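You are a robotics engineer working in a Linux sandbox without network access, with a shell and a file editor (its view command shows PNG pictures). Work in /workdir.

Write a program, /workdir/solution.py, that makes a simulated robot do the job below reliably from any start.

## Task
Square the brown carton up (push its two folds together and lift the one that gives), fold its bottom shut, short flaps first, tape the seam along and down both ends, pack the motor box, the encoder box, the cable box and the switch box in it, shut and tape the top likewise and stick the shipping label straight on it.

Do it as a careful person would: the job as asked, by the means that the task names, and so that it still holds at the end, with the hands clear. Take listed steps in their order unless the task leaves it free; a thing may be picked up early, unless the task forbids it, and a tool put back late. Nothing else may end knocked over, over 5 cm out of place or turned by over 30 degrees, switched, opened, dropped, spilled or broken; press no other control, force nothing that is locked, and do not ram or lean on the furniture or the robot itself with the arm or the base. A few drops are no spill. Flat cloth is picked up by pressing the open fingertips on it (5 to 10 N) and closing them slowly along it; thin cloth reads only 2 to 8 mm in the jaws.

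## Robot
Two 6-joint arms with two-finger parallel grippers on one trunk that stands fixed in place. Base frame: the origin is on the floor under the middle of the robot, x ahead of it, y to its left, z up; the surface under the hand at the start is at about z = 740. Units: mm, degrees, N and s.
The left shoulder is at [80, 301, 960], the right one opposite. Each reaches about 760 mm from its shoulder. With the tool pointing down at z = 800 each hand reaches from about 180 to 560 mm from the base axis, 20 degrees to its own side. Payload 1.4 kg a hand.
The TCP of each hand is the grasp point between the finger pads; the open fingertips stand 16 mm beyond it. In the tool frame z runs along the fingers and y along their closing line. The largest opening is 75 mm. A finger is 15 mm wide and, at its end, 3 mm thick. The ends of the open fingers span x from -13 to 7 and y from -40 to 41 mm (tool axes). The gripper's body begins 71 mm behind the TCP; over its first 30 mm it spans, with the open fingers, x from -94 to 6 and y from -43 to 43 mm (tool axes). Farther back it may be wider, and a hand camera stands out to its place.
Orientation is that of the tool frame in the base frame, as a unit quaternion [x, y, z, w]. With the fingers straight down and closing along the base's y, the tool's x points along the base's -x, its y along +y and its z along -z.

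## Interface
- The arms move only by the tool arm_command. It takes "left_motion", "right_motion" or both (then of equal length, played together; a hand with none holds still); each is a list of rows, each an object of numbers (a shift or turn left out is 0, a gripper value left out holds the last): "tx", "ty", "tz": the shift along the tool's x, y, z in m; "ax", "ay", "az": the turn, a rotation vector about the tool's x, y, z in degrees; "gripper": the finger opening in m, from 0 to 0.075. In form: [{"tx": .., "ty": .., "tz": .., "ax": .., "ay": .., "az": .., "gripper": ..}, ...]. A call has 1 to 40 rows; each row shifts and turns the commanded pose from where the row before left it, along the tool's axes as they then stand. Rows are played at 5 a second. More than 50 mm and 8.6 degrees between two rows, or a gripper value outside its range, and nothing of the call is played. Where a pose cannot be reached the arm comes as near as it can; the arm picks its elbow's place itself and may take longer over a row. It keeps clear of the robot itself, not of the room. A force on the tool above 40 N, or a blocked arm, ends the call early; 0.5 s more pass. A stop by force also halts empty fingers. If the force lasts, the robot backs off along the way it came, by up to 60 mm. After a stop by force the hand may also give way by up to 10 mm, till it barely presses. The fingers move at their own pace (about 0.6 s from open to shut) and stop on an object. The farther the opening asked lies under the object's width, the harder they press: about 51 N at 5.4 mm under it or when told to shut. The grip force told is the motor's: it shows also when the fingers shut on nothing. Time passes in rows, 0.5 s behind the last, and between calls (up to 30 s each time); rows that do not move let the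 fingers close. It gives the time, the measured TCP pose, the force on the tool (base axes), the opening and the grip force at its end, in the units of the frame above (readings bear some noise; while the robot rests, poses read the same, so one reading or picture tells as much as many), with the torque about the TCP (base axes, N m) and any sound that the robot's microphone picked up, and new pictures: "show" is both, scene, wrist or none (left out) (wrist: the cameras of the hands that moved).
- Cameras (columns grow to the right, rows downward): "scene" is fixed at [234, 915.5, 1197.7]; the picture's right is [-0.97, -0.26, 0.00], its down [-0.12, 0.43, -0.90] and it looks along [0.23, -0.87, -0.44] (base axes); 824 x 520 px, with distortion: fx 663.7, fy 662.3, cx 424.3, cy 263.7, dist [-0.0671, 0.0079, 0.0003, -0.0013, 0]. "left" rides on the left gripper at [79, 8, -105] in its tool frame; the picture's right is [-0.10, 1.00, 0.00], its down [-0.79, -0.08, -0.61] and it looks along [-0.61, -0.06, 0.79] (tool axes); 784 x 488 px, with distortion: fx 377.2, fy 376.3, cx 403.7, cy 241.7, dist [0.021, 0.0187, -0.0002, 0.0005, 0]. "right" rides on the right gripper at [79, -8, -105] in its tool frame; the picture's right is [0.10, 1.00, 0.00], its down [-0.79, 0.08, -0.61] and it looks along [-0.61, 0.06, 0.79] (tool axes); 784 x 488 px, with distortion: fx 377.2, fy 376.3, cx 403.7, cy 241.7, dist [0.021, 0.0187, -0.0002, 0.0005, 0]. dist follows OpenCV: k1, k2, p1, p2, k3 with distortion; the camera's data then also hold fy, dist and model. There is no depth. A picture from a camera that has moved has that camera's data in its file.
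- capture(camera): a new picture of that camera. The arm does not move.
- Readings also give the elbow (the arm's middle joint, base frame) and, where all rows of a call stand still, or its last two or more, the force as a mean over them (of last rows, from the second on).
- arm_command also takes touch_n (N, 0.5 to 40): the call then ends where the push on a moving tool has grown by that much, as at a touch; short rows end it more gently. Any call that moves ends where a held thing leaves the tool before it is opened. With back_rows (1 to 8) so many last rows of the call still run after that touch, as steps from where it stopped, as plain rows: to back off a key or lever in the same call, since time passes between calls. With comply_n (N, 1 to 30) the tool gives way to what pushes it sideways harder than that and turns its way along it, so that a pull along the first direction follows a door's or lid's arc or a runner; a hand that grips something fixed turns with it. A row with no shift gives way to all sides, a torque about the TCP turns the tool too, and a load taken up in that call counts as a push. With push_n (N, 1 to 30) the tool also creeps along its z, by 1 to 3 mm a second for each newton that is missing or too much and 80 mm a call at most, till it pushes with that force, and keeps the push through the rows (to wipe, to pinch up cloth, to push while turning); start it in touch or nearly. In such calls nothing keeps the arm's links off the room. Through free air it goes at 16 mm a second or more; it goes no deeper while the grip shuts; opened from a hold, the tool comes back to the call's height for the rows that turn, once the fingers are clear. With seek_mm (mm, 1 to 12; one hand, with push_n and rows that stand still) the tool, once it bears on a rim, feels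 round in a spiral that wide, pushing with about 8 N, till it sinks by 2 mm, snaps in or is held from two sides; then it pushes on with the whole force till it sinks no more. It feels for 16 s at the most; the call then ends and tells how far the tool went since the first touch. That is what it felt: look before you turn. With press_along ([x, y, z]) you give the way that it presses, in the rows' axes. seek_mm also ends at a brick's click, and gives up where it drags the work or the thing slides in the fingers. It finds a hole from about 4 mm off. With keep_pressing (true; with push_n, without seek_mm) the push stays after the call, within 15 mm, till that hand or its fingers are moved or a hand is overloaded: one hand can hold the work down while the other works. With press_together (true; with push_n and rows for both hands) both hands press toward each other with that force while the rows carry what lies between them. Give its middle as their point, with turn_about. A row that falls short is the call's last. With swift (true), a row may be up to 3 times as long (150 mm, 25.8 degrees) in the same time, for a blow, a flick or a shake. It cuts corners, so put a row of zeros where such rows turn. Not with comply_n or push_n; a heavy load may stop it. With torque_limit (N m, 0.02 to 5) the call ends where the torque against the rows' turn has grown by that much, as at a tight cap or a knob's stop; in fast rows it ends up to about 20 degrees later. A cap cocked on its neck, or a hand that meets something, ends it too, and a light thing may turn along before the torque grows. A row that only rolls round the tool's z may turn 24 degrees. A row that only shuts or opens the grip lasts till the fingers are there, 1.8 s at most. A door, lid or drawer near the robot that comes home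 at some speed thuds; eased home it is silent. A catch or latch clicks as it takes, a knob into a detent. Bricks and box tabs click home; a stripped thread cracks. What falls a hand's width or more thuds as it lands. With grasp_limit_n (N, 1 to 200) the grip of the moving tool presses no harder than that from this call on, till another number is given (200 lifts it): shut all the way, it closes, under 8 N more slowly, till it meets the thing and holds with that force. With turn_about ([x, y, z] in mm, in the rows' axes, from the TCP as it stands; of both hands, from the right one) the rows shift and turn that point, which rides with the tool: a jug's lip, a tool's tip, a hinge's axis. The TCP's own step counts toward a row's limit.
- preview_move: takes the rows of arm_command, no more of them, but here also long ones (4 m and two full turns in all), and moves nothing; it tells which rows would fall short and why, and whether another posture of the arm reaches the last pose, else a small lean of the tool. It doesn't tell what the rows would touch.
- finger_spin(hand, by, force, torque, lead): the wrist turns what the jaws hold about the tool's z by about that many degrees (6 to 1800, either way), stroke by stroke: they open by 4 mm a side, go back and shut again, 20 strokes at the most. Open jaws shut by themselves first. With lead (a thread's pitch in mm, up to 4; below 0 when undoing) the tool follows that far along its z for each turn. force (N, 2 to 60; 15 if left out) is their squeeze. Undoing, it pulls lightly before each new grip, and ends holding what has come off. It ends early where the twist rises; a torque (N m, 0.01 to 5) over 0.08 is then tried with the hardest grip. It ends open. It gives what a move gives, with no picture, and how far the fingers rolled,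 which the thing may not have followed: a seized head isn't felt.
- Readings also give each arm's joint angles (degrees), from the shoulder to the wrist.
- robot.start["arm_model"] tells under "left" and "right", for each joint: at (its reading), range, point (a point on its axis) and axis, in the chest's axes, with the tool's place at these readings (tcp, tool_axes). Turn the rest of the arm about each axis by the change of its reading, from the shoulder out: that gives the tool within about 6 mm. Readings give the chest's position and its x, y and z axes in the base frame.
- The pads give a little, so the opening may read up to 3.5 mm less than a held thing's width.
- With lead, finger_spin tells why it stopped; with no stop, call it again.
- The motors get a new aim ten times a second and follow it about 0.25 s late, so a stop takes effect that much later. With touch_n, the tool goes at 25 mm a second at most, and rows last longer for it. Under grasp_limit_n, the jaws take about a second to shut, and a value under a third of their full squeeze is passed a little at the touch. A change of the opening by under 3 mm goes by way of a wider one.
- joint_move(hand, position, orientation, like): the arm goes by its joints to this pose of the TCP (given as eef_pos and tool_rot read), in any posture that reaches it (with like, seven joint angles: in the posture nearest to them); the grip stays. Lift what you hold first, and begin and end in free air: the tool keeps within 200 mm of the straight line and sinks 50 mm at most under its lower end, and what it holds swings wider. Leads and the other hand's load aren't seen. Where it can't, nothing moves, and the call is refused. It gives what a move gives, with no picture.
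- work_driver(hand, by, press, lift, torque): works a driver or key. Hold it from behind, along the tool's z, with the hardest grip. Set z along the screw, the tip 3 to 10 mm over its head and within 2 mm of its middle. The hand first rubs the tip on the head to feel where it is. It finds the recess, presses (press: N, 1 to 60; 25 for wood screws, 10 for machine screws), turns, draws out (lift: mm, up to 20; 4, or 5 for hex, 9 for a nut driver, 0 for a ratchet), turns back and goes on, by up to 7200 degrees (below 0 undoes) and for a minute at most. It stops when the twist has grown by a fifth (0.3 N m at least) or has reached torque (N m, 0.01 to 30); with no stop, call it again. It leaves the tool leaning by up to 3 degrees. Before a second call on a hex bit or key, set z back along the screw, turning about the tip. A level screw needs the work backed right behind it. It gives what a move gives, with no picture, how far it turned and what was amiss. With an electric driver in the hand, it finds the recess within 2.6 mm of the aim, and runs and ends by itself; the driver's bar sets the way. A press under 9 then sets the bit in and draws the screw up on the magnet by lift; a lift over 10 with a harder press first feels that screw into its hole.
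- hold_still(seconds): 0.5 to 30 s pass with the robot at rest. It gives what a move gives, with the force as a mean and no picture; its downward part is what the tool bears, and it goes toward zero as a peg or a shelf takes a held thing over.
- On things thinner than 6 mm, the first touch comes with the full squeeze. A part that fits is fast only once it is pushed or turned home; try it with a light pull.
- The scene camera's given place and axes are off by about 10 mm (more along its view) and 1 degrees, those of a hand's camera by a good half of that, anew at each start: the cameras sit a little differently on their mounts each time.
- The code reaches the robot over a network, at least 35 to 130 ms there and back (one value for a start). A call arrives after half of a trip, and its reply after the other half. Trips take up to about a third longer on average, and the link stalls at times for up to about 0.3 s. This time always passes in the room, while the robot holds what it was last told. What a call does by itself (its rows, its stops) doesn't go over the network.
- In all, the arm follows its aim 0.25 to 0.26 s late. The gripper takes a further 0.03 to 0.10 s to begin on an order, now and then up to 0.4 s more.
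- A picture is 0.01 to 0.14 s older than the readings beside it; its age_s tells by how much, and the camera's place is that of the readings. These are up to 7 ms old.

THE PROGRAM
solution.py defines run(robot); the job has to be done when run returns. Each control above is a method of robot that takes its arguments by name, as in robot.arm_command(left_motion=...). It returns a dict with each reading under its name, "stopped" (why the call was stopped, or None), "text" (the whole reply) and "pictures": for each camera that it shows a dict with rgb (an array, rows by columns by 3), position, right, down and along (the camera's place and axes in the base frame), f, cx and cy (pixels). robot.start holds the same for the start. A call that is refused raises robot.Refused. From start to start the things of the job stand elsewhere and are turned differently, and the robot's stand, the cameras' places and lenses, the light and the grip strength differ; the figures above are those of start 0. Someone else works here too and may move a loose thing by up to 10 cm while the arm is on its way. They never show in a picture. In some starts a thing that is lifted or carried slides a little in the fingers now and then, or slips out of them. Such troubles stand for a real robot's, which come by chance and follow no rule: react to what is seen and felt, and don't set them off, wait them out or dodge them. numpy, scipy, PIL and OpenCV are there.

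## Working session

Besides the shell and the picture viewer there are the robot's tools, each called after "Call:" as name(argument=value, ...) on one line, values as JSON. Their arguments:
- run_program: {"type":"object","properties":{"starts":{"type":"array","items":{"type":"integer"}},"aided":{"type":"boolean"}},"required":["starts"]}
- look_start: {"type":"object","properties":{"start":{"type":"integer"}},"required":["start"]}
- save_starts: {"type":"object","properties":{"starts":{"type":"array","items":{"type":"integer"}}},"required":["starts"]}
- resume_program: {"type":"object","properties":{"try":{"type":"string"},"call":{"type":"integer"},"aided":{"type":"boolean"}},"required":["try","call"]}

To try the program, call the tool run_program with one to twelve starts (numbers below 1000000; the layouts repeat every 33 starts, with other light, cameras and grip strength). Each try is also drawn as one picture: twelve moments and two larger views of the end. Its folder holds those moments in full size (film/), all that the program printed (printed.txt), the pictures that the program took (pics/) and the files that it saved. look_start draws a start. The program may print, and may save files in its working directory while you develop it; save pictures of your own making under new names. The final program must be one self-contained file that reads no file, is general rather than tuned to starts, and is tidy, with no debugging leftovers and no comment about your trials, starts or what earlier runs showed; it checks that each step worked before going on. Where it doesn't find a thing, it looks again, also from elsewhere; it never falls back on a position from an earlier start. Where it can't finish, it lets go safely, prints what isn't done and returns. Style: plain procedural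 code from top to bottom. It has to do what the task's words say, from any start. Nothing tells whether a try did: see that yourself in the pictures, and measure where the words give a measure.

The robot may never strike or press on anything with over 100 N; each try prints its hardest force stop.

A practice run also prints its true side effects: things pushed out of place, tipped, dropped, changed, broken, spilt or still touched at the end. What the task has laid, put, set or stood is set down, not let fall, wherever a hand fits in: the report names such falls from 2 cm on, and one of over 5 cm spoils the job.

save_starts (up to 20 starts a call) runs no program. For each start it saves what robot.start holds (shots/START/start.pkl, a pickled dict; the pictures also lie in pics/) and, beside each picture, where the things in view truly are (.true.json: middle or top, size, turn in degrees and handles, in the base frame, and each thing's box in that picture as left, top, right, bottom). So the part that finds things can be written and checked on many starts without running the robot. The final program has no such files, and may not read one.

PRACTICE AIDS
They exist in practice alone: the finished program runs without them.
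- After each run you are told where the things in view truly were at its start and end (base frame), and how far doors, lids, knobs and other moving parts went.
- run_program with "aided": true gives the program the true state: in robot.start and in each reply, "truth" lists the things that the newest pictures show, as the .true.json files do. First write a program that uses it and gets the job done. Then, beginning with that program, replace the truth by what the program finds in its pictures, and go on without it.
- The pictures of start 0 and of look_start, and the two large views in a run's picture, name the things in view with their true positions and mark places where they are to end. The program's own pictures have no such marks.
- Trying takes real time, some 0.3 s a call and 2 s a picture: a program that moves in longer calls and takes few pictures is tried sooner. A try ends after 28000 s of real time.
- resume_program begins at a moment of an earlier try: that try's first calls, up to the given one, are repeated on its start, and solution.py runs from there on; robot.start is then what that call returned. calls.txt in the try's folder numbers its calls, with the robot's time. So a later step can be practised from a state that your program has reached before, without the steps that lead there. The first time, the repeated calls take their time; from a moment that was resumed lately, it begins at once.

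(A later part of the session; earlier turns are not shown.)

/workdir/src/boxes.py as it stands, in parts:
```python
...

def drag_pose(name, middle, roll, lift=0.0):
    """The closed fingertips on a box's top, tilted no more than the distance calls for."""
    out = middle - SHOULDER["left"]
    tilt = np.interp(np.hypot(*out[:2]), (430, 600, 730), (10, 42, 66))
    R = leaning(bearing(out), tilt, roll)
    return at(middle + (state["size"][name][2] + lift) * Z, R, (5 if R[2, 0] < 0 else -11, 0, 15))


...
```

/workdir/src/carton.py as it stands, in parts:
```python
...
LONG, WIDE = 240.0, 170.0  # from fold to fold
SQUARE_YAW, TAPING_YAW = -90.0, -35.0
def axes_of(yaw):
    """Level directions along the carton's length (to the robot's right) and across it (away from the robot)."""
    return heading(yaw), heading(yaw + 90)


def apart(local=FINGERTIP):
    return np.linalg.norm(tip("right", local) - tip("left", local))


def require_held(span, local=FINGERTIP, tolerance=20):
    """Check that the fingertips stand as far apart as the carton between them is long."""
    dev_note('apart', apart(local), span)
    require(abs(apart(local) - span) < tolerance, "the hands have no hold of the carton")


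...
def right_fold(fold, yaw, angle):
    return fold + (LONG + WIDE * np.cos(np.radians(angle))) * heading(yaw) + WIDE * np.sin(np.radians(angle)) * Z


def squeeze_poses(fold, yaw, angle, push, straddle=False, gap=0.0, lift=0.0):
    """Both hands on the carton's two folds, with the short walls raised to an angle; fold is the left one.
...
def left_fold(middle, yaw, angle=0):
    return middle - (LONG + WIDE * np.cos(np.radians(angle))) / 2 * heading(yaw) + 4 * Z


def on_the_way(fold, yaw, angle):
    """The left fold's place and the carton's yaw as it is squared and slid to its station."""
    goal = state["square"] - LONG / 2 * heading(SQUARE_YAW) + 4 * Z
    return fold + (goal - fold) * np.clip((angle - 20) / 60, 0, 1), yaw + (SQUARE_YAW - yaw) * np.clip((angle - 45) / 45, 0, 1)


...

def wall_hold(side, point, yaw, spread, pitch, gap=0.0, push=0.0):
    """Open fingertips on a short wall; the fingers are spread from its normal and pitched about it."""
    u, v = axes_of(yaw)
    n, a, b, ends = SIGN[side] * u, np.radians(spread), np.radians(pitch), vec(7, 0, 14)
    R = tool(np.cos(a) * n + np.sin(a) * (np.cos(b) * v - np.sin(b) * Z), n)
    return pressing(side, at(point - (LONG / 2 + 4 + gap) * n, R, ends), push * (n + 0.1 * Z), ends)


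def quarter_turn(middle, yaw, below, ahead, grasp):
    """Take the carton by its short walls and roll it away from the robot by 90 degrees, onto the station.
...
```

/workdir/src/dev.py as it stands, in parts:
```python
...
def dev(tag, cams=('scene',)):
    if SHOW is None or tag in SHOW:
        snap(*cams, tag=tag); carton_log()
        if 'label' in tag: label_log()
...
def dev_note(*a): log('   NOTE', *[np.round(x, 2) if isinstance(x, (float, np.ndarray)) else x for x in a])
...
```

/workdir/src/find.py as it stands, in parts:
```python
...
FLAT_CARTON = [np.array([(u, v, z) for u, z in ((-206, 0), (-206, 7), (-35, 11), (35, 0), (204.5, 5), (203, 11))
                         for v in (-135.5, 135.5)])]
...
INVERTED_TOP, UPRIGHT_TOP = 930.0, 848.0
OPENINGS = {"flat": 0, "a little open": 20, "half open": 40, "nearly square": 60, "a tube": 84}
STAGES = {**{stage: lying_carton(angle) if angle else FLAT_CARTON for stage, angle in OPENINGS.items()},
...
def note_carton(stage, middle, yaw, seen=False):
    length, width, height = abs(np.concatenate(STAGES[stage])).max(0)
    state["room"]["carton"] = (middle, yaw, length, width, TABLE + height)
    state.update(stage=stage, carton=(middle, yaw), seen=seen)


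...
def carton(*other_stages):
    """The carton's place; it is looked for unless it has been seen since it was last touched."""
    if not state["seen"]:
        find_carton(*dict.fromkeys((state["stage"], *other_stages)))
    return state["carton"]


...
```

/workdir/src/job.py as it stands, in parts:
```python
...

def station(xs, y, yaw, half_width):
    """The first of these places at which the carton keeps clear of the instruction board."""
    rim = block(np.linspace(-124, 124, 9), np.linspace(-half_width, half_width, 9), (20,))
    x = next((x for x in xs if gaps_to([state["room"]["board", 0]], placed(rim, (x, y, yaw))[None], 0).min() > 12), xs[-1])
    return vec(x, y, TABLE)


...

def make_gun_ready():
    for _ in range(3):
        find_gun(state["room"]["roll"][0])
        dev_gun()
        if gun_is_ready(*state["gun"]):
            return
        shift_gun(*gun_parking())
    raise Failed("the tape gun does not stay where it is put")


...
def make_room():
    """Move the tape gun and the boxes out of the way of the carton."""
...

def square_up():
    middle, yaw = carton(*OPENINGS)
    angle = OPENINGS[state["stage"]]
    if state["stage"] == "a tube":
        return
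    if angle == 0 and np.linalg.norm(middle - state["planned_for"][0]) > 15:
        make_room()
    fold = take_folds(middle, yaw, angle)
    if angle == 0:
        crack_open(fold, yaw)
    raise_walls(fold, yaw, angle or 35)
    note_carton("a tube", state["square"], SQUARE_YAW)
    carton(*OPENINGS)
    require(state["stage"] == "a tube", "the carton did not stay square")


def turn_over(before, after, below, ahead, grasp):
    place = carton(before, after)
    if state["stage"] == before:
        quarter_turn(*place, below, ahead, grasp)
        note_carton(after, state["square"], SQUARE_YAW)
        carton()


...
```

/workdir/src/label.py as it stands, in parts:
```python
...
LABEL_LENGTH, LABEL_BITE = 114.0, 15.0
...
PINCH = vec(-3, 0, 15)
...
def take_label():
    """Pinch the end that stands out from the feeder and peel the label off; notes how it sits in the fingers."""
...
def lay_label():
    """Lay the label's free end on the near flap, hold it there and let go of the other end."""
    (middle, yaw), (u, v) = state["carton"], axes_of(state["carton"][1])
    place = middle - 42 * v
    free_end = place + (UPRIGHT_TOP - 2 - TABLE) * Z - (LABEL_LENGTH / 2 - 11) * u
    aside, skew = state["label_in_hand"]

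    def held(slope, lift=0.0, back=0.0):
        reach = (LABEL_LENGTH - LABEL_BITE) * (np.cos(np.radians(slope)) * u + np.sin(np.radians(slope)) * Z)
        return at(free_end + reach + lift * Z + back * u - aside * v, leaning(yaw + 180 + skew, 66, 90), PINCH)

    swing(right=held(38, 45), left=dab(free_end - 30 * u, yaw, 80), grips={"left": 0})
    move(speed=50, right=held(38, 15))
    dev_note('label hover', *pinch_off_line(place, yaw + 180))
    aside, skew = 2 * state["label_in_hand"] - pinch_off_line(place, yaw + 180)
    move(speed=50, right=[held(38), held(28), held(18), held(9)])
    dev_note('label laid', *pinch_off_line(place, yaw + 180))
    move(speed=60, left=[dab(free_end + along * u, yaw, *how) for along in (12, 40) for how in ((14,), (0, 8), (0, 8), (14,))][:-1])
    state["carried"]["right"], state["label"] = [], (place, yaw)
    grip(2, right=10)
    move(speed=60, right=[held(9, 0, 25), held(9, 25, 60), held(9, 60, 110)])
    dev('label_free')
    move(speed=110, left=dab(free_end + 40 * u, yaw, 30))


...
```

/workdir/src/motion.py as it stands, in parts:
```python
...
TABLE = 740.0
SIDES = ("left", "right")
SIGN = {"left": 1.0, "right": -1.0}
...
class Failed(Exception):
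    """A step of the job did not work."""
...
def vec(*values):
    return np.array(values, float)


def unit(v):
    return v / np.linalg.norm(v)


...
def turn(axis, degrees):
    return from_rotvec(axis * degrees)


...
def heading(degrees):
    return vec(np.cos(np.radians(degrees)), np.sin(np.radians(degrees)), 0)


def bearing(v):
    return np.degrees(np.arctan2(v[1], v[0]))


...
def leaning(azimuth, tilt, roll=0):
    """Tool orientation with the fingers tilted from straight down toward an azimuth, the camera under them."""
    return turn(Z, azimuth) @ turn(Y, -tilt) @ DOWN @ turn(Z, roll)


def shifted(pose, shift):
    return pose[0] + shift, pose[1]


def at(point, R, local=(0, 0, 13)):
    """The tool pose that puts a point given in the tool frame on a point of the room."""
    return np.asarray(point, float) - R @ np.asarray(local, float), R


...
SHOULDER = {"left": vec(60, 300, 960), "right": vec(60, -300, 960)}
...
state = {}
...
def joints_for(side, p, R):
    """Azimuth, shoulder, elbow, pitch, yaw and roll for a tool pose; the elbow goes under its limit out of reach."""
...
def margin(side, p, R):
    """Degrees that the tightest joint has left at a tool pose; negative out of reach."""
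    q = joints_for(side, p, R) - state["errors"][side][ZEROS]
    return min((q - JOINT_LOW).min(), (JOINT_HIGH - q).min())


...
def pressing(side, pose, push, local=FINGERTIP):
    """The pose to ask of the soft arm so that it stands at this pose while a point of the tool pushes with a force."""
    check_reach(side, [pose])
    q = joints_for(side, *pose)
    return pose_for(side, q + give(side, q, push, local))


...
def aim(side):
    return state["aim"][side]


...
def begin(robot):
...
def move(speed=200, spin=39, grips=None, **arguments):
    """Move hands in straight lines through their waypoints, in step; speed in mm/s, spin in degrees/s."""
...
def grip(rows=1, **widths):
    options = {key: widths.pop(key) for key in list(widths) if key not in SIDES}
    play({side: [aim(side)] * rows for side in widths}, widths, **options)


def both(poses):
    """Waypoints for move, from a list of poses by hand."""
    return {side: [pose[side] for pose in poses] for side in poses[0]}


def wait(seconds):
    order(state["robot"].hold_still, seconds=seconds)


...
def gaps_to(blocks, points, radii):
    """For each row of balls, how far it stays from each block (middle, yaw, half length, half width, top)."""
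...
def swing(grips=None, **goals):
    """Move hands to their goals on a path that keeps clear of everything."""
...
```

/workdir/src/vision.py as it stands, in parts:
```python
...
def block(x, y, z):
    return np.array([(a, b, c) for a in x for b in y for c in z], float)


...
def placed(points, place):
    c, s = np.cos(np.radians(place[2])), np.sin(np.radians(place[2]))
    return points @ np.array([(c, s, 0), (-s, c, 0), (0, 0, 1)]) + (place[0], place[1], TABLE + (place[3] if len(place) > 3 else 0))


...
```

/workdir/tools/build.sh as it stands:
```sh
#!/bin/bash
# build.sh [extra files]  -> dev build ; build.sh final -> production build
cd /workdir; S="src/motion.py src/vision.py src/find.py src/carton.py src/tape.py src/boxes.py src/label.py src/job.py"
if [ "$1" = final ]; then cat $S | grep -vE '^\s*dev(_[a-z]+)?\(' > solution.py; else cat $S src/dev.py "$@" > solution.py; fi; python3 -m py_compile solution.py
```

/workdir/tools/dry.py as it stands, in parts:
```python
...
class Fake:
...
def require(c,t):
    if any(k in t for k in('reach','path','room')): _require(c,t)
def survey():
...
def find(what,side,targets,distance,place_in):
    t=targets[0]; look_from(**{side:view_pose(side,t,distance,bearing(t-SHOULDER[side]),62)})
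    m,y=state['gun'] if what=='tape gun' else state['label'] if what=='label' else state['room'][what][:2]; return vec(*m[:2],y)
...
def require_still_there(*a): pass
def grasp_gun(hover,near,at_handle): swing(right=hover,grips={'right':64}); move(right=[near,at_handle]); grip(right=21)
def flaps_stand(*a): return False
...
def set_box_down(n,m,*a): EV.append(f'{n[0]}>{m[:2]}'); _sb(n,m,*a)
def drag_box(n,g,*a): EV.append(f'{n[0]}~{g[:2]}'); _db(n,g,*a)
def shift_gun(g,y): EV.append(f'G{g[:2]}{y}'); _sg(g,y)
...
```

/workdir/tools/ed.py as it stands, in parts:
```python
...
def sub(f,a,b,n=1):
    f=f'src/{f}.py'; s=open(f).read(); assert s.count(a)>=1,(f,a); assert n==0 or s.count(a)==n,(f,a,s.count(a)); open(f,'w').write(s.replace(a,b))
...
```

```bash
cd /workdir; cat tools/ed.py; cat > /tmp/e1.py <<'E'
exec(open('/workdir/tools/ed.py').read())
C='/workdir/src/carton.py'; J='/workdir/src/job.py'; B='/workdir/src/boxes.py'; F='/workdir/src/find.py'
s=open(C).read()
a=s.index('def on_the_way'); b=s.index('def wall_hold')
new='''def fingertips_on(side, point, roll=0):
    """The closed fingertips on a level face, tilted no more than the distance calls for."""
    out = point - SHOULDER[side]
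    R = leaning(bearing(out), np.interp(np.hypot(*out[:2]), (430, 600, 730), (10, 42, 66)), roll)
    return at(point, R, (5 if R[2, 0] < 0 else -11, 0, 15))


def drag_flat(middle, yaw, goal):
    """Drag the flat carton over the table under the fingertips of both hands."""
    def spot(side, t):
        return middle + t * (goal - middle) - SIGN[side] * 130 * heading(yaw + t * (SQUARE_YAW - yaw)) + 9 * Z

    def hands(t, lift=0.0, push=0.0, pull=0.0):
        return {side: pressing(side, fingertips_on(side, spot(side, t) + lift * Z), pull * unit(spot(side, 1) - spot(side, 0)) - push * Z)
                for side in SIDES}

    swing(grips={"left": 0, "right": 0}, **hands(0, 50))
    move(speed=60, **both([hands(0, -3), hands(0, 0, 6)]))
    move(speed=80, **both([hands(t, 0, 6, 2.7) for t in np.linspace(0.1, 1, 6)]))
    move(speed=120, **both([hands(1), hands(1, 50)]))


def rising(fold, yaw, angles, most):
    """Waypoints that raise the short walls through these angles, with the push that each needs."""
    return both([squeeze_poses(fold, yaw, angle, min(most, 4.2 / np.sin(np.radians(angle)))) for angle in angles])


def take_folds(middle, yaw, angle):
    """Set the closed fingertips on the two folds of the carton as it lies; returns the left fold."""
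    fold, gap, low = left_fold(middle, yaw, angle), 9 + angle / 3, max(angle - 6, 1.4)
    swing(grips={"left": 0, "right": 0}, **squeeze_poses(fold, yaw, low, 0, gap=gap, lift=110))
    if angle == 0:
        require_still_there(SIDES, FLAT_CARTON, "card", middle, yaw, "carton")
    move(**squeeze_poses(fold, yaw, low, 0, gap=gap, lift=14))
    move(speed=30, **squeeze_poses(fold, yaw, low, 0, gap=gap, lift=-5))
    move(speed=50, **squeeze_poses(fold, yaw, low, 6))
    require_held(np.linalg.norm(right_fold(fold, yaw, angle) - fold) + 6, tolerance=20 + angle / 2)
    return fold


def crack_open(fold, yaw):
    """Push the two folds together and lift the right one; push harder for as long as the carton stays flat."""
    angles = (9, 11, 14, 17, 20, 25, 30, 35, 40, 45)
    for push in (17, 21, 25):
        move(speed=70, **both([squeeze_poses(fold, yaw, 8, now) for now in (6, push, push, push)]))
        move(speed=80, **rising(fold, yaw, angles, push))
        dev_note('cracked', push, apart())
        if apart() < 403:
            return
        move(speed=80, **rising(fold, yaw, angles[::-1], 7))
    move(speed=50, **both([squeeze_poses(fold, yaw, 1.4, 4), squeeze_poses(fold, yaw, 1.4, 0, gap=9)]))
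    raise Failed("the carton does not give")


def raise_walls(fold, yaw, first):
    """Raise the short walls from an angle on, and bend them past square so that they stay."""
    u, frame, inner = heading(yaw), turn(Z, yaw + 90), vec(0, 39, 14)

    def astride(angle, push=0.0):
        return squeeze_poses(fold, yaw, angle, push, straddle=True)

    def on_top(angle, down, along=0.0):
        spot = right_fold(fold, yaw, angle) - 68 * u + 3 * Z
        R = frame @ turn(X, np.interp(angle, (94, 125), (20, 3))) @ leaning(0, 25)
        return pressing("right", at(spot, R, inner), -down * Z - along * u, inner)

    move(speed=80, **rising(fold, yaw, range(first + 5, 91, 5), 17))
    dev('arc')
    require_held(292, tolerance=30)
    wait(2)
    move(speed=150, **both([squeeze_poses(fold, yaw, angle, push) for angle, push in ((70, 1.5), (50, 0.5), (35, 0), (20, 0))]))
    dev('back')
    seat = astride(30)["right"]
    move(right=[shifted(aim("right"), 15 * u + 60 * Z), shifted(seat, 15 * u + 80 * Z)])
    grip(2, right=75)
    move(speed=100, right=shifted(seat, 10 * u))
    dev('seat')
    move(speed=120, **both([astride(angle, 3) for angle in (35, 45, 55, 65, 75, 85, 94)]))
    dev('94')
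    move(speed=60, right=on_top(94, 7, 2))
    move(left=[shifted(aim("left"), 50 * Z - 30 * u), shifted(aim("left"), 150 * Z - 130 * u)])
    dev('top')
    move(speed=100, right=[on_top(100, 7, 1.5), on_top(110, 6.5, 0.5), on_top(120, 5), on_top(128, 5), on_top(135, 5)])
    dev('135')
    wait(3)
    move(speed=100, right=[on_top(125, 2), on_top(112, 1), on_top(100, 0), shifted(on_top(90, 0), 50 * Z)])


'''
open(C,'w').write(s[:a]+new+s[b:])
s=open(B).read()
a=s.index('def drag_pose'); b=s.index('def drag_box')
open(B,'w').write(s[:a]+'''def drag_pose(name, middle, roll, lift=0.0):
    return fingertips_on("left", middle + (state["size"][name][2] + lift) * Z, roll)


'''+s[b:])
sub(F,'OPENINGS = {"flat": 0, ','OPENINGS = {"flat": 0, "barely open": 9, ')
s=open(J).read()
a=s.index('def station'); b=s.index('def make_gun_ready')
s=s[:a]+'''def station(xs, y, yaw, along, half_width):
    """The first of these places at which the carton, reaching so far along itself, keeps clear of the instruction board."""
    rim = block(np.linspace(*along, 15), np.linspace(-half_width, half_width, 9), (20,))
    x = next((x for x in xs if gaps_to([state["room"]["board", 0]], placed(rim, (x, y, yaw))[None], 0).min() > 12), xs[-1])
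    return vec(x, y, TABLE)


def plan_room():
    """Choose where the carton is to lie and stand, and note which part of the table it and the hands need."""
    middle, yaw = state["planned_for"] = state["carton"]
    square = station(np.arange(np.clip(middle[0] - 45, 400, 435), 355, -5), 20, SQUARE_YAW, (-150, 260), 136)
    state.update(square=square, flat=square - 55 * Y)
    for end, x in (("bottom", 405), ("top", 430)):
        state[end] = station(np.arange(x, x - 35, -5), -10, TAPING_YAW, (-124, 124), 89)
    state["needed"] = [(vec(600, -200, 0), 0, 500, 375, 900), (square + vec(25, 135, 0), 0, 65, 140, 900),
                       (state["flat"], SQUARE_YAW, 216, 146, 900), (state["flat"] + 15 * X, SQUARE_YAW, 262, 45, 900)]
    state["needed"] += [(middle + t * (state["flat"] - middle), yaw + t * (SQUARE_YAW - yaw), 205 + 8 * t, 134 + 8 * t, 900)
                        for t in np.linspace(0, 1, 6)]


'''+s[b:]
a=s.index('def square_up'); b=s.index('def turn_over')
s=s[:a]+'''def bring_flat():
    """Drag the flat carton to where both hands can push hard on its folds."""
    for off, turned in ((18, 5), (25, 7), (35, 9)):
        middle, yaw = carton(*OPENINGS)
        if OPENINGS[state["stage"]] > 10 or np.linalg.norm(middle - state["flat"]) < off and abs(yaw - SQUARE_YAW) < turned:
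            return
        if np.linalg.norm(middle - state["planned_for"][0]) > 40:
            make_room()
        drag_flat(middle, yaw, state["flat"])
        note_carton(state["stage"], state["flat"], SQUARE_YAW)
        state["planned_for"] = state["carton"]
    raise Failed("the flat carton does not follow the fingers")


def square_up():
    bring_flat()
    (middle, yaw), angle = state["carton"], OPENINGS[state["stage"]]
    if state["stage"] == "a tube":
        return
    fold = take_folds(middle, yaw, angle)
    if angle < 10:
        crack_open(fold, yaw)
    raise_walls(fold, yaw, angle if angle > 10 else 45)
    note_carton("a tube", vec(*fold[:2], TABLE) + LONG / 2 * heading(yaw), yaw)
    carton(*OPENINGS)
    require(state["stage"] == "a tube", "the carton did not stay square")


'''+s[b:]
open(J,'w').write(s)
E
python3 /tmp/e1.py; cat tools/dryall.sh; cat > /tmp/t3.py <<'E'
import sys; sys.argv=sys.argv[:1]
exec(open('/workdir/tools/dry.py').read())
for L in range(33):
    f=Fake(); begin(f); survey(); plan_room()
    rim=block(np.linspace(-206,206,15),np.linspace(-136,136,9),(20,))
    g={n:round(gaps_to([state['room'][n]],placed(rim,(*state['flat'][:2],-90))[None],0).min()) for n in ('feeder','dish',('board',0)) if n in state['room']}
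    print(L,state['square'][0],list(g.values()),end=' | ')
for x in (380,400,435):
  for y in (25,50,75):
    for yaw in (-97,-83):
        EV=[]; LOW={}; PICS=[0]; L=4; f=Fake(); begin(f); survey(); state['room']={}; state['square']=vec(x,20,740); m=vec(x+15,y,740); fold=m-120*heading(yaw)+4*Z
        try:
            swing(**squeeze_poses(fold,yaw,1.4,0,lift=100)); crack_open(fold,yaw); raise_walls(fold,yaw,45); quarter_turn(m,yaw,89,136,(0,20))
        except Failed as e: print(e)
        print(x,y,yaw,LOW)
E
python3 /tmp/t3.py
```

```text
import os; os.chdir('/workdir')
def sub(f,a,b,n=1):
    f=f'src/{f}.py'; s=open(f).read(); assert s.count(a)>=1,(f,a); assert n==0 or s.count(a)==n,(f,a,s.count(a)); open(f,'w').write(s.replace(a,b))
def cut(f,a,b,new=''):
    f=f'src/{f}.py'; s=open(f).read(); i=s.index(a); j=s.index(b,i) if b else len(s); open(f,'w').write(s[:i]+new+s[j:])
cd /workdir; (timeout 550 python3 tools/dry.py $(seq 0 2 32) > /tmp/d0.txt 2>&1 &) ; timeout 550 python3 tools/dry.py $(seq 1 2 31) > /tmp/d1.txt 2>&1; while pgrep -f tools/dry.py >/dev/null; do sleep 1; done; cat /tmp/d0.txt /tmp/d1.txt | sort -n | sed 's/\.0 / /g; s/\. / /g; s/\.\]/]/g' | cut -c1-300Traceback (most recent call last):
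  File "/tmp/e1.py", line 102, in <module>
    sub(F,'OPENINGS = {"flat": 0, ','OPENINGS = {"flat": 0, "barely open": 9, ')
    ~~~^^^^^^^^^^^^^^^^^^^^^^^^^^^^^^^^^^^^^^^^^^^^^^^^^^^^^^^^^^^^^^^^^^^^^^^^^
  File "<string>", line 3, in sub
FileNotFoundError: [Errno 2] No such file or directory: 'src//workdir/src/find.py.py'
Traceback (most recent call last):
  File "/tmp/t3.py", line 4, in <module>
    f=Fake(); begin(f); survey(); plan_room()
                                  ~~~~~~~~~^^
  File "<string>", line 1843, in plan_room
NameError: name 'on_the_way' is not defined. Did you mean: 'in_the_way'?
```

```bash
cd /workdir; python3 - <<'E'
s=open('/tmp/e1.py').read()
head=s[:s.index("s=open(C).read()")]
tail=s[s.index("sub(F,"):].replace("sub(F,","sub('find',")
exec(head+tail)
E
python3 /tmp/t3.py
```

```text
0 400.0 [124, 333, 118] | 1 360.0 [167, 196, 14] | 2 400.0 [94, 334, 220] | 3 400.0 [78, 59] | 4 400.0 [46, 269, 172] | 5 400.0 [192, 104] | 6 435.0 [161, 254, 213] | 7 400.0 [10, 138] | 8 400.0 [90, 219, 178] | 9 400.0 [169, 125] | 10 400.0 [55, 131] | 11 400.0 [31, 319, 188] | 12 400.0 [36, 113] | 13 435.0 [142, 169, 171] | 14 400.0 [119, 208, 198] | 15 400.0 [112, 277, 162] | 16 400.0 [72, 189] | 17 400.0 [70, 39] | 18 400.0 [93, 212, 177] | 19 395.0 [67, 15] | 20 435.0 [159, 269, 176] | 21 422.0 [59, 251, 199] | 22 435.0 [159, 237, 226] | 23 400.0 [113, 102] | 24 400.0 [69, 278, 76] | 25 400.0 [66, 86] | 26 400.0 [105, 220] | 27 400.0 [101, 177] | 28 400.0 [134, 114] | 29 400.0 [81, 27] | 30 419.7812353929937 [138, 137] | 31 400.0 [125, 227, 130] | 32 400.0 [46, 175] | 380 25 -97 {}
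380 25 -83 {}
380 50 -97 {}
380 50 -83 {}
380 75 -97 {}
380 75 -83 {}
400 25 -97 {}
400 25 -83 {}
400 50 -97 {}
400 50 -83 {}
400 75 -97 {'raise_wallsL': -4}
400 75 -83 {}
435 25 -97 {'raise_wallsL': -5}
435 25 -83 {}
the left hand cannot reach [480. 299. 913.]
435 50 -97 {'raise_wallsL': -11}
435 50 -83 {}
the left hand cannot reach [479. 324. 913.]
435 75 -97 {'raise_wallsL': -22}
435 75 -83 {}
```

```bash
cd /workdir; python3 - <<'E'
exec(open('/workdir/tools/ed.py').read())
sub('carton','shifted(aim("left"), 150 * Z - 130 * u)])','REST["left"]])')
E
python3 /tmp/t3.py | tail -18 | tr '\n' ';'; bash tools/dryall.sh
```

```text
0 400.0 [124, 333, 118] | 1 360.0 [167, 196, 14] | 2 400.0 [94, 334, 220] | 3 400.0 [78, 59] | 4 400.0 [46, 269, 172] | 5 400.0 [192, 104] | 6 435.0 [161, 254, 213] | 7 400.0 [10, 138] | 8 400.0 [90, 219, 178] | 9 400.0 [169, 125] | 10 400.0 [55, 131] | 11 400.0 [31, 319, 188] | 12 400.0 [36, 113] | 13 435.0 [142, 169, 171] | 14 400.0 [119, 208, 198] | 15 400.0 [112, 277, 162] | 16 400.0 [72, 189] | 17 400.0 [70, 39] | 18 400.0 [93, 212, 177] | 19 395.0 [67, 15] | 20 435.0 [159, 269, 176] | 21 422.0 [59, 251, 199] | 22 435.0 [159, 237, 226] | 23 400.0 [113, 102] | 24 400.0 [69, 278, 76] | 25 400.0 [66, 86] | 26 400.0 [105, 220] | 27 400.0 [101, 177] | 28 400.0 [134, 114] | 29 400.0 [81, 27] | 30 419.7812353929937 [138, 137] | 31 400.0 [125, 227, 130] | 32 400.0 [46, 175] | 380 25 -97 {};380 25 -83 {};380 50 -97 {};380 50 -83 {};380 75 -97 {};380 75 -83 {};400 25 -97 {};400 25 -83 {};400 50 -97 {};400 50 -83 {};400 75 -97 {};400 75 -83 {};435 25 -97 {};435 25 -83 {};435 50 -97 {};435 50 -83 {};435 75 -97 {'raise_wallsR': -2};435 75 -83 {};0 ok t=679 pics 51 cpu 16 400 430 G[ 414 -491]54 {}
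1 ok t=711 pics 54 cpu 18 360 400 G[ 354 -534]54 e>[400 350] m>[450 450] s>[400 350] {'plan carton_views': "-46 r:('board', 3) 1s", 'plan slide': "-46 r:('board', 3) 1s", 'plan lay_tape': "-26 r:('board', 5) 0s"}
2 ok t=702 pics 54 cpu 14 400 430 G[ 416 -491]54 s~[641  91] s>[300 300] {}
3 ok t=702 pics 53 cpu 12 400 430 G[ 329 -491]54 e>[325 325] c>[525 375] {'look_from_aboveL': -3, 'plan carton_views': "-7 r:('board', 4) 0s", 'plan slide': "-9 r:('board', 4) 0s"}
4 FAIL laying it on the carton: the right hand cannot reach [ 361 -156  928] t=665 pics 53 cpu 14 400 430 G[ 354 -493]54 m>[400 350] c~[604 295] s>[400 350] {'lay_labelR': -6}
5 ok t=709 pics 54 cpu 14 400 430 G[ 393 -579]54 m>[400 350] s>[300 300] c>[400 450] {}
6 ok t=717 pics 58 cpu 13 435 430 G[ 507 -461]54 m>[400 350] e~[720 322] c~[465 306] e~[599 392] {'fold_short_flapsL': -4}
7 ok t=709 pics 54 cpu 14 400 430 G[ 299 -511]54 m>[400 350] c>[400 450] e>[275 325] {}
8 ok t=726 pics 59 cpu 14 400 430 G[ 354 -513]54 e>[475 350] c~[622 140] c~[622 205] c~[559 268] s>[350 325] {}
9 ok t=698 pics 53 cpu 12 400 430 G[ 445 -520]54 e>[475 350] s>[400 350] {}
10 ok t=673 pics 52 cpu 14 400 430 G[ 378 -491]54 e>[375 350] {}
11 ok t=674 pics 52 cpu 11 400 430 G[ 354 -491]54 e>[400 350] {}
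12 FAIL laying it on the carton: the right hand cannot reach [ 361 -156  928] t=649 pics 50 cpu 15 400 430 G[ 332 -491]54 e>[400 350] s>[300 325] m>[500 375] {'lay_labelR': -6}
13 ok t=720 pics 56 cpu 14 435 430 G[ 404 -563]54 m>[350 250] s~[676  84] s>[525 350] e>[350 250] {'fold_short_flapsL': -4}
14 ok t=693 pics 52 cpu 15 400 430 G[ 439 -482]54 e>[475 350] {}
15 ok t=683 pics 53 cpu 15 400 430 G[ 408 -491]54 e>[375 350] c>[375 350] {}
16 ok t=690 pics 55 cpu 15 400 430 G[ 400 -491]54 e~[442 357] s~[519 392] {}
17 ok t=719 pics 55 cpu 16 400 410 G[ 269 -504]54 e>[400 350] s>[300 325] c>[500 350] m>[400 450] {'plan carton_views': "-9 r:('board', 4) 0s", 'plan slide': "-11 r:('board', 4) 1s"}
18 ok t=707 pics 54 cpu 16 400 430 G[ 375 -508]54 m>[325 325] e>[325 425] s>[350 325] {}
19 ok t=689 pics 53 cpu 14 395 415 G[ 352 -499]54 e>[400 350] m>[400 450] {}
20 ok t=704 pics 55 cpu 15 435 430 G[ 449 -558]54 m>[400 350] s>[350 250] e~[436 324] {'fold_short_flapsL': -4}
21 ok t=692 pics 53 cpu 15 422 430 G[ 358 -491]54 e>[400 350] c>[500 375] {'fold_short_flapsL': -2, 'plan look_from_above': '-4 l:platform 0s'}
22 ok t=718 pics 55 cpu 15 435 430 G[ 435 -506]54 m>[400 350] s>[525 350] e>[400 350] c>[400 350] {'fold_short_flapsL': -4}
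23 ok t=687 pics 53 cpu 13 400 430 G[ 388 -556]54 c>[400 350] e>[475 400] {'plan look_from_above': '-7 l:platform 0s', 'plan lower_into_carton': '2 l:platform 0s'}
24 ok t=686 pics 52 cpu 14 400 430 G[ 346 -491]54 m>[375 475] {'plan set_box_down': '0 l:platform 0s'}
25 ok t=690 pics 53 cpu 12 400 430 G[ 334 -491]54 s>[400 350] m>[300 325] {}
26 ok t=684 pics 54 cpu 11 400 430 G[ 416 -491]54 m>[400 350] s~[463 304] {}
27 ok t=734 pics 57 cpu 13 400 430 G[ 385 -502]54 m>[400 350] c>[325 250] e>[400 450] s~[562 165] s>[300 400] {}
28 ok t=712 pics 54 cpu 15 400 430 G[ 304 -558]54 s>[350 325] e>[325 400] c>[425 450] {}
29 FAIL laying it on the carton: the right hand cannot reach [ 361 -156  928] t=660 pics 51 cpu 12 400 405 G[ 300 -534]54 m>[375 350] c>[325 250] {'look_from_aboveL': -3, 'lay_labelR': -6}
30 ok t=733 pics 56 cpu 12 419.7812353929937 430 G[ 404 -541]54 c>[400 350] m>[300 325] e>[500 350] s~[401 336] {'fold_short_flapsL': -2}
31 ok t=685 pics 53 cpu 13 400 430 G[ 291 -507]54 c>[475 425] s>[525 325] {}
32 FAIL laying it on the carton: the right hand cannot reach [ 361 -156  928] t=659 pics 54 cpu 12 400 430 G[ 354 -493]54 c>[400 350] m>[300 325] e>[500 350] s~[424 312] {'lay_labelR': -6}
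```

```bash
cd /workdir; cat > /tmp/t4.py <<'E'
import sys; sys.argv=sys.argv[:1]
exec(open('/workdir/tools/dry.py').read())
EV=[]; LOW={}; PICS=[0]
f=Fake(); begin(f)
for x in (380,400,435):
  middle,yaw=vec(x,20,740),-90; u,v=axes_of(yaw); place=middle-42*v; free_end=place+(UPRIGHT_TOP-2-TABLE)*Z-(LABEL_LENGTH/2-11)*u
  for tilt in (66,55):
    o=[]
    for skew in (-24,-12,0,12,24):
        def held(slope, lift=0.0, back=0.0):
            reach = (LABEL_LENGTH - LABEL_BITE) * (np.cos(np.radians(slope)) * u + np.sin(np.radians(slope)) * Z)
            return at(free_end + reach + lift * Z + back * u, leaning(yaw + 180 + skew, tilt, 90), PINCH)
        o.append([round(margin('right',*held(*a))) for a in ((38,45),(9,),(9,25,60),(9,60,110))])
    print(x,tilt,o)
print(joints_for('right',*held(9,60,110)))
for L in range(33):
    f=Fake(); begin(f); survey(); note_carton('shut at the top',vec(400,20,740),-90)
    try: take_label(); print(L,state['label'][0][:2],round(state['label'][1]),state['label_in_hand'],end=' | ')
    except Failed as e: print(L,e)
E
python3 /tmp/t4.py
```

```text
380 66 [[31, 23, 22, 28], [39, 33, 29, 24], [29, 28, 23, 22], [23, 23, 22, 17], [22, 22, 14, -3]]
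380 55 [[41, 30, 30, 35], [47, 39, 39, 35], [39, 38, 34, 33], [35, 34, 33, 23], [24, 33, 23, 7]]
400 66 [[35, 28, 27, 30], [38, 36, 28, 24], [29, 27, 23, 22], [23, 23, 22, 14], [18, 23, 10, -6]]
400 55 [[45, 35, 34, 40], [46, 44, 39, 35], [39, 37, 34, 33], [34, 34, 33, 21], [19, 33, 19, 4]]
435 66 [[43, 36, 35, 30], [37, 34, 28, 24], [28, 26, 23, 22], [23, 22, 22, 9], [7, 18, 1, -14]]
435 55 [[53, 43, 43, 40], [45, 43, 38, 35], [38, 37, 34, 33], [34, 33, 33, 16], [10, 24, 11, -3]]
[  5.  48.  66.  91.  51. -31.]
0 [ 706. -357.] -86 [0. 0.] | 1 [ 656. -417.] -118 [-0. 24.] | 2 [ 697. -267.] -120 [-0. 12.] | 3 [ 641. -358.] -79 [0. 0.] | 4 [ 625. -335.] -90 [0. 0.] | 5 [ 674. -455.] -65 [0. 0.] | 6 [ 795. -330.] -52 [  0. -12.] | 7 [ 580. -300.] -120 [-0. 12.] | 8 [ 625. -385.] -90 [0. 0.] | 9 [ 726. -396.] -63 [0. 0.] | 10 [ 669. -229.] -118 [-0. 12.] | 11 [ 625. -285.] -90 [0. 0.] | 12 [ 593. -336.] -89 [0. 0.] | 13 [ 675. -435.] -90 [0. 0.] | 14 [ 700. -355.] -90 [ -0. -24.] | 15 [ 689. -316.] -117 [-0. -0.] | 16 [ 661. -305.] -95 [-0. -0.] | 17 the label is out of reach
18 [ 660. -328.] -120 [-0. -0.] | 19 [ 628. -349.] -78 [ 0. 24.] | 20 [ 739. -400.] -112 [-0. -0.] | 21 [ 629. -348.] -78 [0. 0.] | 22 [ 738. -399.] -62 [0. 0.] | 23 [ 659. -389.] -107 [-0. -0.] | 24 [ 627. -343.] -68 [ 0. 24.] | 25 [ 641. -307.] -121 [-0. -0.] | 26 [ 677. -350.] -103 [-0. -0.] | 27 [ 638. -391.] -111 [ -0. -12.] | 28 [ 575. -435.] -90 [0. 0.] | 29 [ 561. -380.] -84 [0. 0.] | 30 [ 703. -403.] -102 [ -0. -24.] | 31 [ 584. -429.] -58 [0. 0.] | 32 [ 625. -335.] -90 [0. 0.] | 
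```

```bash
cd /workdir; python3 - <<'E'
exec(open('/workdir/tools/ed.py').read())
sub('label','def held(slope, lift=0.0, back=0.0):','def held(slope, lift=0.0, back=0.0, tilt=66):')
sub('label','leaning(yaw + 180 + skew, 66, 90), PINCH)','leaning(yaw + 180 + skew, tilt, 90), PINCH)')
sub('label','[held(9, 0, 25), held(9, 25, 60), held(9, 60, 110)]','[held(9, 0, 25), held(9, 25, 55, 60), held(9, 70, 95, 45)]')
s=open('/workdir/tools/dry.py').read()
open('/workdir/tools/dry.py','w').write(s.replace("move(right=[near,at_handle]); grip(right=21)","move(right=[near,at_handle]); grip(right=21); state['gun_touched']=True"))
E
python3 tools/dry.py 4 24; tools/build.sh
```

```text
4 ok t=720 pics 56 cpu 12 400.0 430.0 G[ 354. -493.]54 m>[400. 350.] c~[604. 295.] s>[400. 350.] G[ 305. -389.]10.0 {}
24 ok t=696 pics 53 cpu 12 400.0 430.0 G[ 346. -491.]54 m>[375. 475.] G[ 297. -378.]10.0 {'plan set_box_down': '0 l:platform 0s'}
```

Call:
run_program(starts=[0,6], aided=true)

```text
start 0: the program ran to its end; ended at 729 s after 364 calls; force stops 0; side effects: none; picture: runs/091_start0/film.png
truly, at the start (base frame, mm): brown carton middle [479.0, 141.0, 742.0], turned -117.0 degrees; motor box middle [312.0, 371.0, 760.0], turned -100.0 degrees; brown carton inside top [439.0, 161.0, 828.0], turned -117.0 degrees; encoder box middle [396.0, 385.0, 757.0], turned -99.0 degrees; cable box middle [511.0, 357.0, 754.0], turned -138.0 degrees; switch box middle [596.0, 461.0, 755.0], turned -160.0 degrees; shipping label middle [706.0, -357.0, 815.0], turned -86.0 degrees; brown carton right bottom flap middle [307.0, -2.0, 745.0], turned to -0.0 degrees (shut 90.0, open 0.0); brown carton back bottom flap middle [319.0, 31.0, 752.0], turned to 0.0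 degrees (shut 90.0, open 0.0); brown carton back wall middle [403.0, -11.0, 752.0], turned to 178.0 degrees (shut 90.0, open 0.0); brown carton left bottom flap middle [415.0, 213.0, 749.0], turned to 0.0 degrees (shut 90.0, open 0.0); brown carton front bottom flap middle [395.0, 183.0, 742.0], turned to 0.0 degrees (shut 90.0, open 0.0); brown carton left wall middle [495.0, 172.0, 749.0], turned to 2.0 degrees (shut 90.0, open 0.0); brown carton back top flap middle [487.0, -53.0, 752.0], turned to 0.0 degrees (shut 90.0, open 0.0); tennis ball middle [454.0, 564.0, 777.0], turned -91.0 degrees; white dish middle [454.0, 564.0, 751.0], turned -91.0 degrees
truly, at the end (base frame, mm): brown carton middle [403.0, -58.0, 742.0], turned -88.0 degrees; motor box middle [300.0, 336.0, 760.0], turned -98.0 degrees; brown carton inside top [358.0, -60.0, 828.0], turned -88.0 degrees; encoder box middle [396.0, 385.0, 757.0], turned -99.0 degrees; cable box middle [511.0, 357.0, 754.0], turned -138.0 degrees; switch box middle [596.0, 461.0, 755.0], turned -160.0 degrees; shipping label middle [706.0, -357.0, 815.0], turned -86.0 degrees; tennis ball middle [454.0, 564.0, 777.0], turned -91.0 degrees; white dish middle [454.0, 564.0, 751.0], turned -91.0 degrees; brown carton right wall middle [408.0, -183.0, 829.0], turned to 87.7 degrees (shut 90.0, open 0.0); brown carton right bottom flap middle [359.0, -142.0, 830.0], turned to 89.9 degrees (shut 90.0, open 0.0); brown carton left wall middle [398.0, 61.0, 829.0], turned to 87.7 degrees (shut 90.0, open 0.0); brown carton back wall middle [403.0, -64.0, 915.0], turned to 92.3 degrees (shut 90.0, open 0.0); brown carton back bottom flap middle [353.0, -66.0, 872.0], turned to 90.0 degrees (shut 90.0, open 0.0); red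 tape gun middle [453.0, -402.0, 769.0], turned 54.0 degrees; brown carton right top flap middle [498.0, -180.0, 828.0], turned to 0.0 degrees (shut 90.0, open 0.0)
truly, parts that move: brown carton right bottom flap turns from 90 (shut) to 0 (open) degrees: -0 at the start, -0 to 154.9 on the way, 89.9 at the end; brown carton back bottom flap turns from 90 (shut) to 0 (open) degrees: 0 at the start, 0 to 90.4 on the way, 90 at the end; brown carton back wall turns from 90 (shut) to 0 (open) degrees: 178 at the start, 45 to 178 on the way, 92.3 at the end; brown carton left bottom flap turns from 90 (shut) to 0 (open) degrees: 0 at the start, 0 to 154.6 on the way, 89.9 at the end; brown carton front bottom flap turns from 90 (shut) to 0 (open) degrees: 0 at the start, 0 to 90.4 on the way, 90.1 at the end; brown carton left wall turns from 90 (shut) to 0 (open) degrees: 2 at the start, 2 to 135 on the way, 87.7 at the end; brown carton back top flap turns from 90 (shut) to 0 (open) degrees: 0 at the start, -0.4 to 1 on the way, 0.9 at the end; brown carton left top flap turns from 90 (shut) to 0 (open) degrees: 0 at the start, 0 to 1.5 on the way, 1.4 at the end
Trouble: the carton does not give.
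Trouble: the carton does not give.
Trouble: a move was stopped: stopped in row 3 (left hand): the arm was blocked; the commanded pose is now the measured one.
Trouble: a move was stopped: stopped in row 3 (left hand): the arm was blocked; the commanded pose is now the measured one.
Trouble: a move was stopped: stopped in row 3 (left hand): the arm was blocked; the commanded pose is now the measured one.
Trouble: a move was stopped: stopped in row 3 (left hand): the arm was blocked; the commanded pose is now the measured one.
Not done: packing the motor box; packing the encoder box; packing the cable box; packing the switch box; folding the short top flaps; shutting and taping the top; putting the tape gun back; sliding the carton back; taking the label; laying it on the carton; pressing it down; clearing the hands.

start 6: the program ran to its end; ended at 290 s after 185 calls; force stops 0; side effects: none; picture: runs/091_start6/film.png
truly, at the start (base frame, mm): brown carton middle [500.0, 53.0, 742.0], turned -94.0 degrees; motor box middle [495.0, 327.0, 760.0], turned -90.0 degrees; brown carton inside top [455.0, 57.0, 828.0], turned -94.0 degrees; encoder box middle [765.0, 400.0, 757.0], turned 33.0 degrees; cable box middle [651.0, 413.0, 754.0], turned -29.0 degrees; switch box middle [602.0, 273.0, 755.0], turned 14.0 degrees; shipping label middle [795.0, -330.0, 815.0], turned -52.0 degrees; brown carton back bottom flap middle [393.0, -109.0, 752.0], turned to 0.0 degrees (shut 90.0, open 0.0); brown carton right bottom flap middle [395.0, -144.0, 745.0], turned to -0.0 degrees (shut 90.0, open 0.0); brown carton front bottom flap middle [406.0, 61.0, 742.0], turned to 0.0 degrees (shut 90.0, open 0.0); brown carton left bottom flap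 middle [413.0, 95.0, 749.0], turned to 0.0 degrees (shut 90.0, open 0.0); brown carton back wall middle [487.0, -116.0, 752.0], turned to 178.0 degrees (shut 90.0, open 0.0); brown carton right wall middle [484.0, -151.0, 745.0], turned to 2.0 degrees (shut 90.0, open 0.0); tennis ball middle [494.0, 485.0, 777.0], turned -101.0 degrees; brown carton left wall middle [502.0, 89.0, 749.0], turned to 2.0 degrees (shut 90.0, open 0.0); white dish middle [494.0, 485.0, 751.0], turned -101.0 degrees
truly, at the end (base frame, mm): brown carton middle [436.0, 69.0, 742.0], turned -89.0 degrees; motor box middle [399.0, 350.0, 760.0], turned -180.0 degrees; brown carton inside top [392.0, 68.0, 828.0], turned -89.0 degrees; encoder box middle [765.0, 400.0, 757.0], turned 33.0 degrees; cable box middle [651.0, 413.0, 754.0], turned -29.0 degrees; switch box middle [602.0, 273.0, 755.0], turned 14.0 degrees; shipping label middle [795.0, -330.0, 815.0], turned -52.0 degrees; brown carton right bottom flap middle [349.0, -137.0, 745.0], turned to -0.0 degrees (shut 90.0, open 0.0); tennis ball middle [494.0, 485.0, 777.0], turned -101.0 degrees; brown carton back bottom flap middle [345.0, -102.0, 752.0], turned to 0.0 degrees (shut 90.0, open 0.0); brown carton left bottom flap middle [346.0, 103.0, 749.0], turned to 0.0 degrees (shut 90.0, open 0.0); brown carton right wall middle [439.0, -136.0, 745.0], turned to 2.0 degrees (shut 90.0, open 0.0); red tape gun middle [549.0, -371.0, 769.0], turned 54.0 degrees; white dish middle [494.0, 485.0, 751.0], turned -101.0 degrees; brown carton left wall middle [436.0, 104.0, 749.0], turned to 2.0 degrees (shut 90.0, open 0.0); brown carton back wall middle [438.0, -101.0, 752.0], turned to 178.0 degrees (shut 90.0, open 0.0)
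truly, parts that move: brown carton back bottom flap turns from 90 (shut) to 0 (open) degrees: 0 at the start, 0 to 0 on the way, 0 at the end; brown carton right bottom flap turns from 90 (shut) to 0 (open) degrees: -0 at the start, -0 to -0 on the way, -0 at the end; brown carton front bottom flap turns from 90 (shut) to 0 (open) degrees: 0 at the start, 0 to 0.1 on the way, 0 at the end; brown carton left bottom flap turns from 90 (shut) to 0 (open) degrees: 0 at the start, 0 to 0 on the way, 0 at the end; brown carton back wall turns from 90 (shut) to 0 (open) degrees: 178 at the start, 165.6 to 178 on the way, 178 at the end; brown carton right wall turns from 90 (shut) to 0 (open) degrees: 2 at the start, 2 to 14.4 on the way, 2 at the end; brown carton left wall turns from 90 (shut) to 0 (open) degrees: 2 at the start, 2 to 14.4 on the way, 2 at the end; brown carton right top flap turns from 90 (shut) to 0 (open) degrees: -0 at the start, -0 to -0 on the way, -0 at the end
Trouble: the carton does not give.
Trouble: the carton does not give.
Trouble: the carton does not give.
Trouble: the carton does not give.
Not done: squaring the carton; turning its bottom up; folding the short bottom flaps; shutting and taping the bottom; sliding the carton back; turning it on its side; turning it upright; packing the motor box; packing the encoder box; packing the cable box; packing the switch box; folding the short top flaps; shutting and taping the top; putting the tape gun back; sliding the carton back; taking the label; laying it on the carton; pressing it down; clearing the hands.
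```

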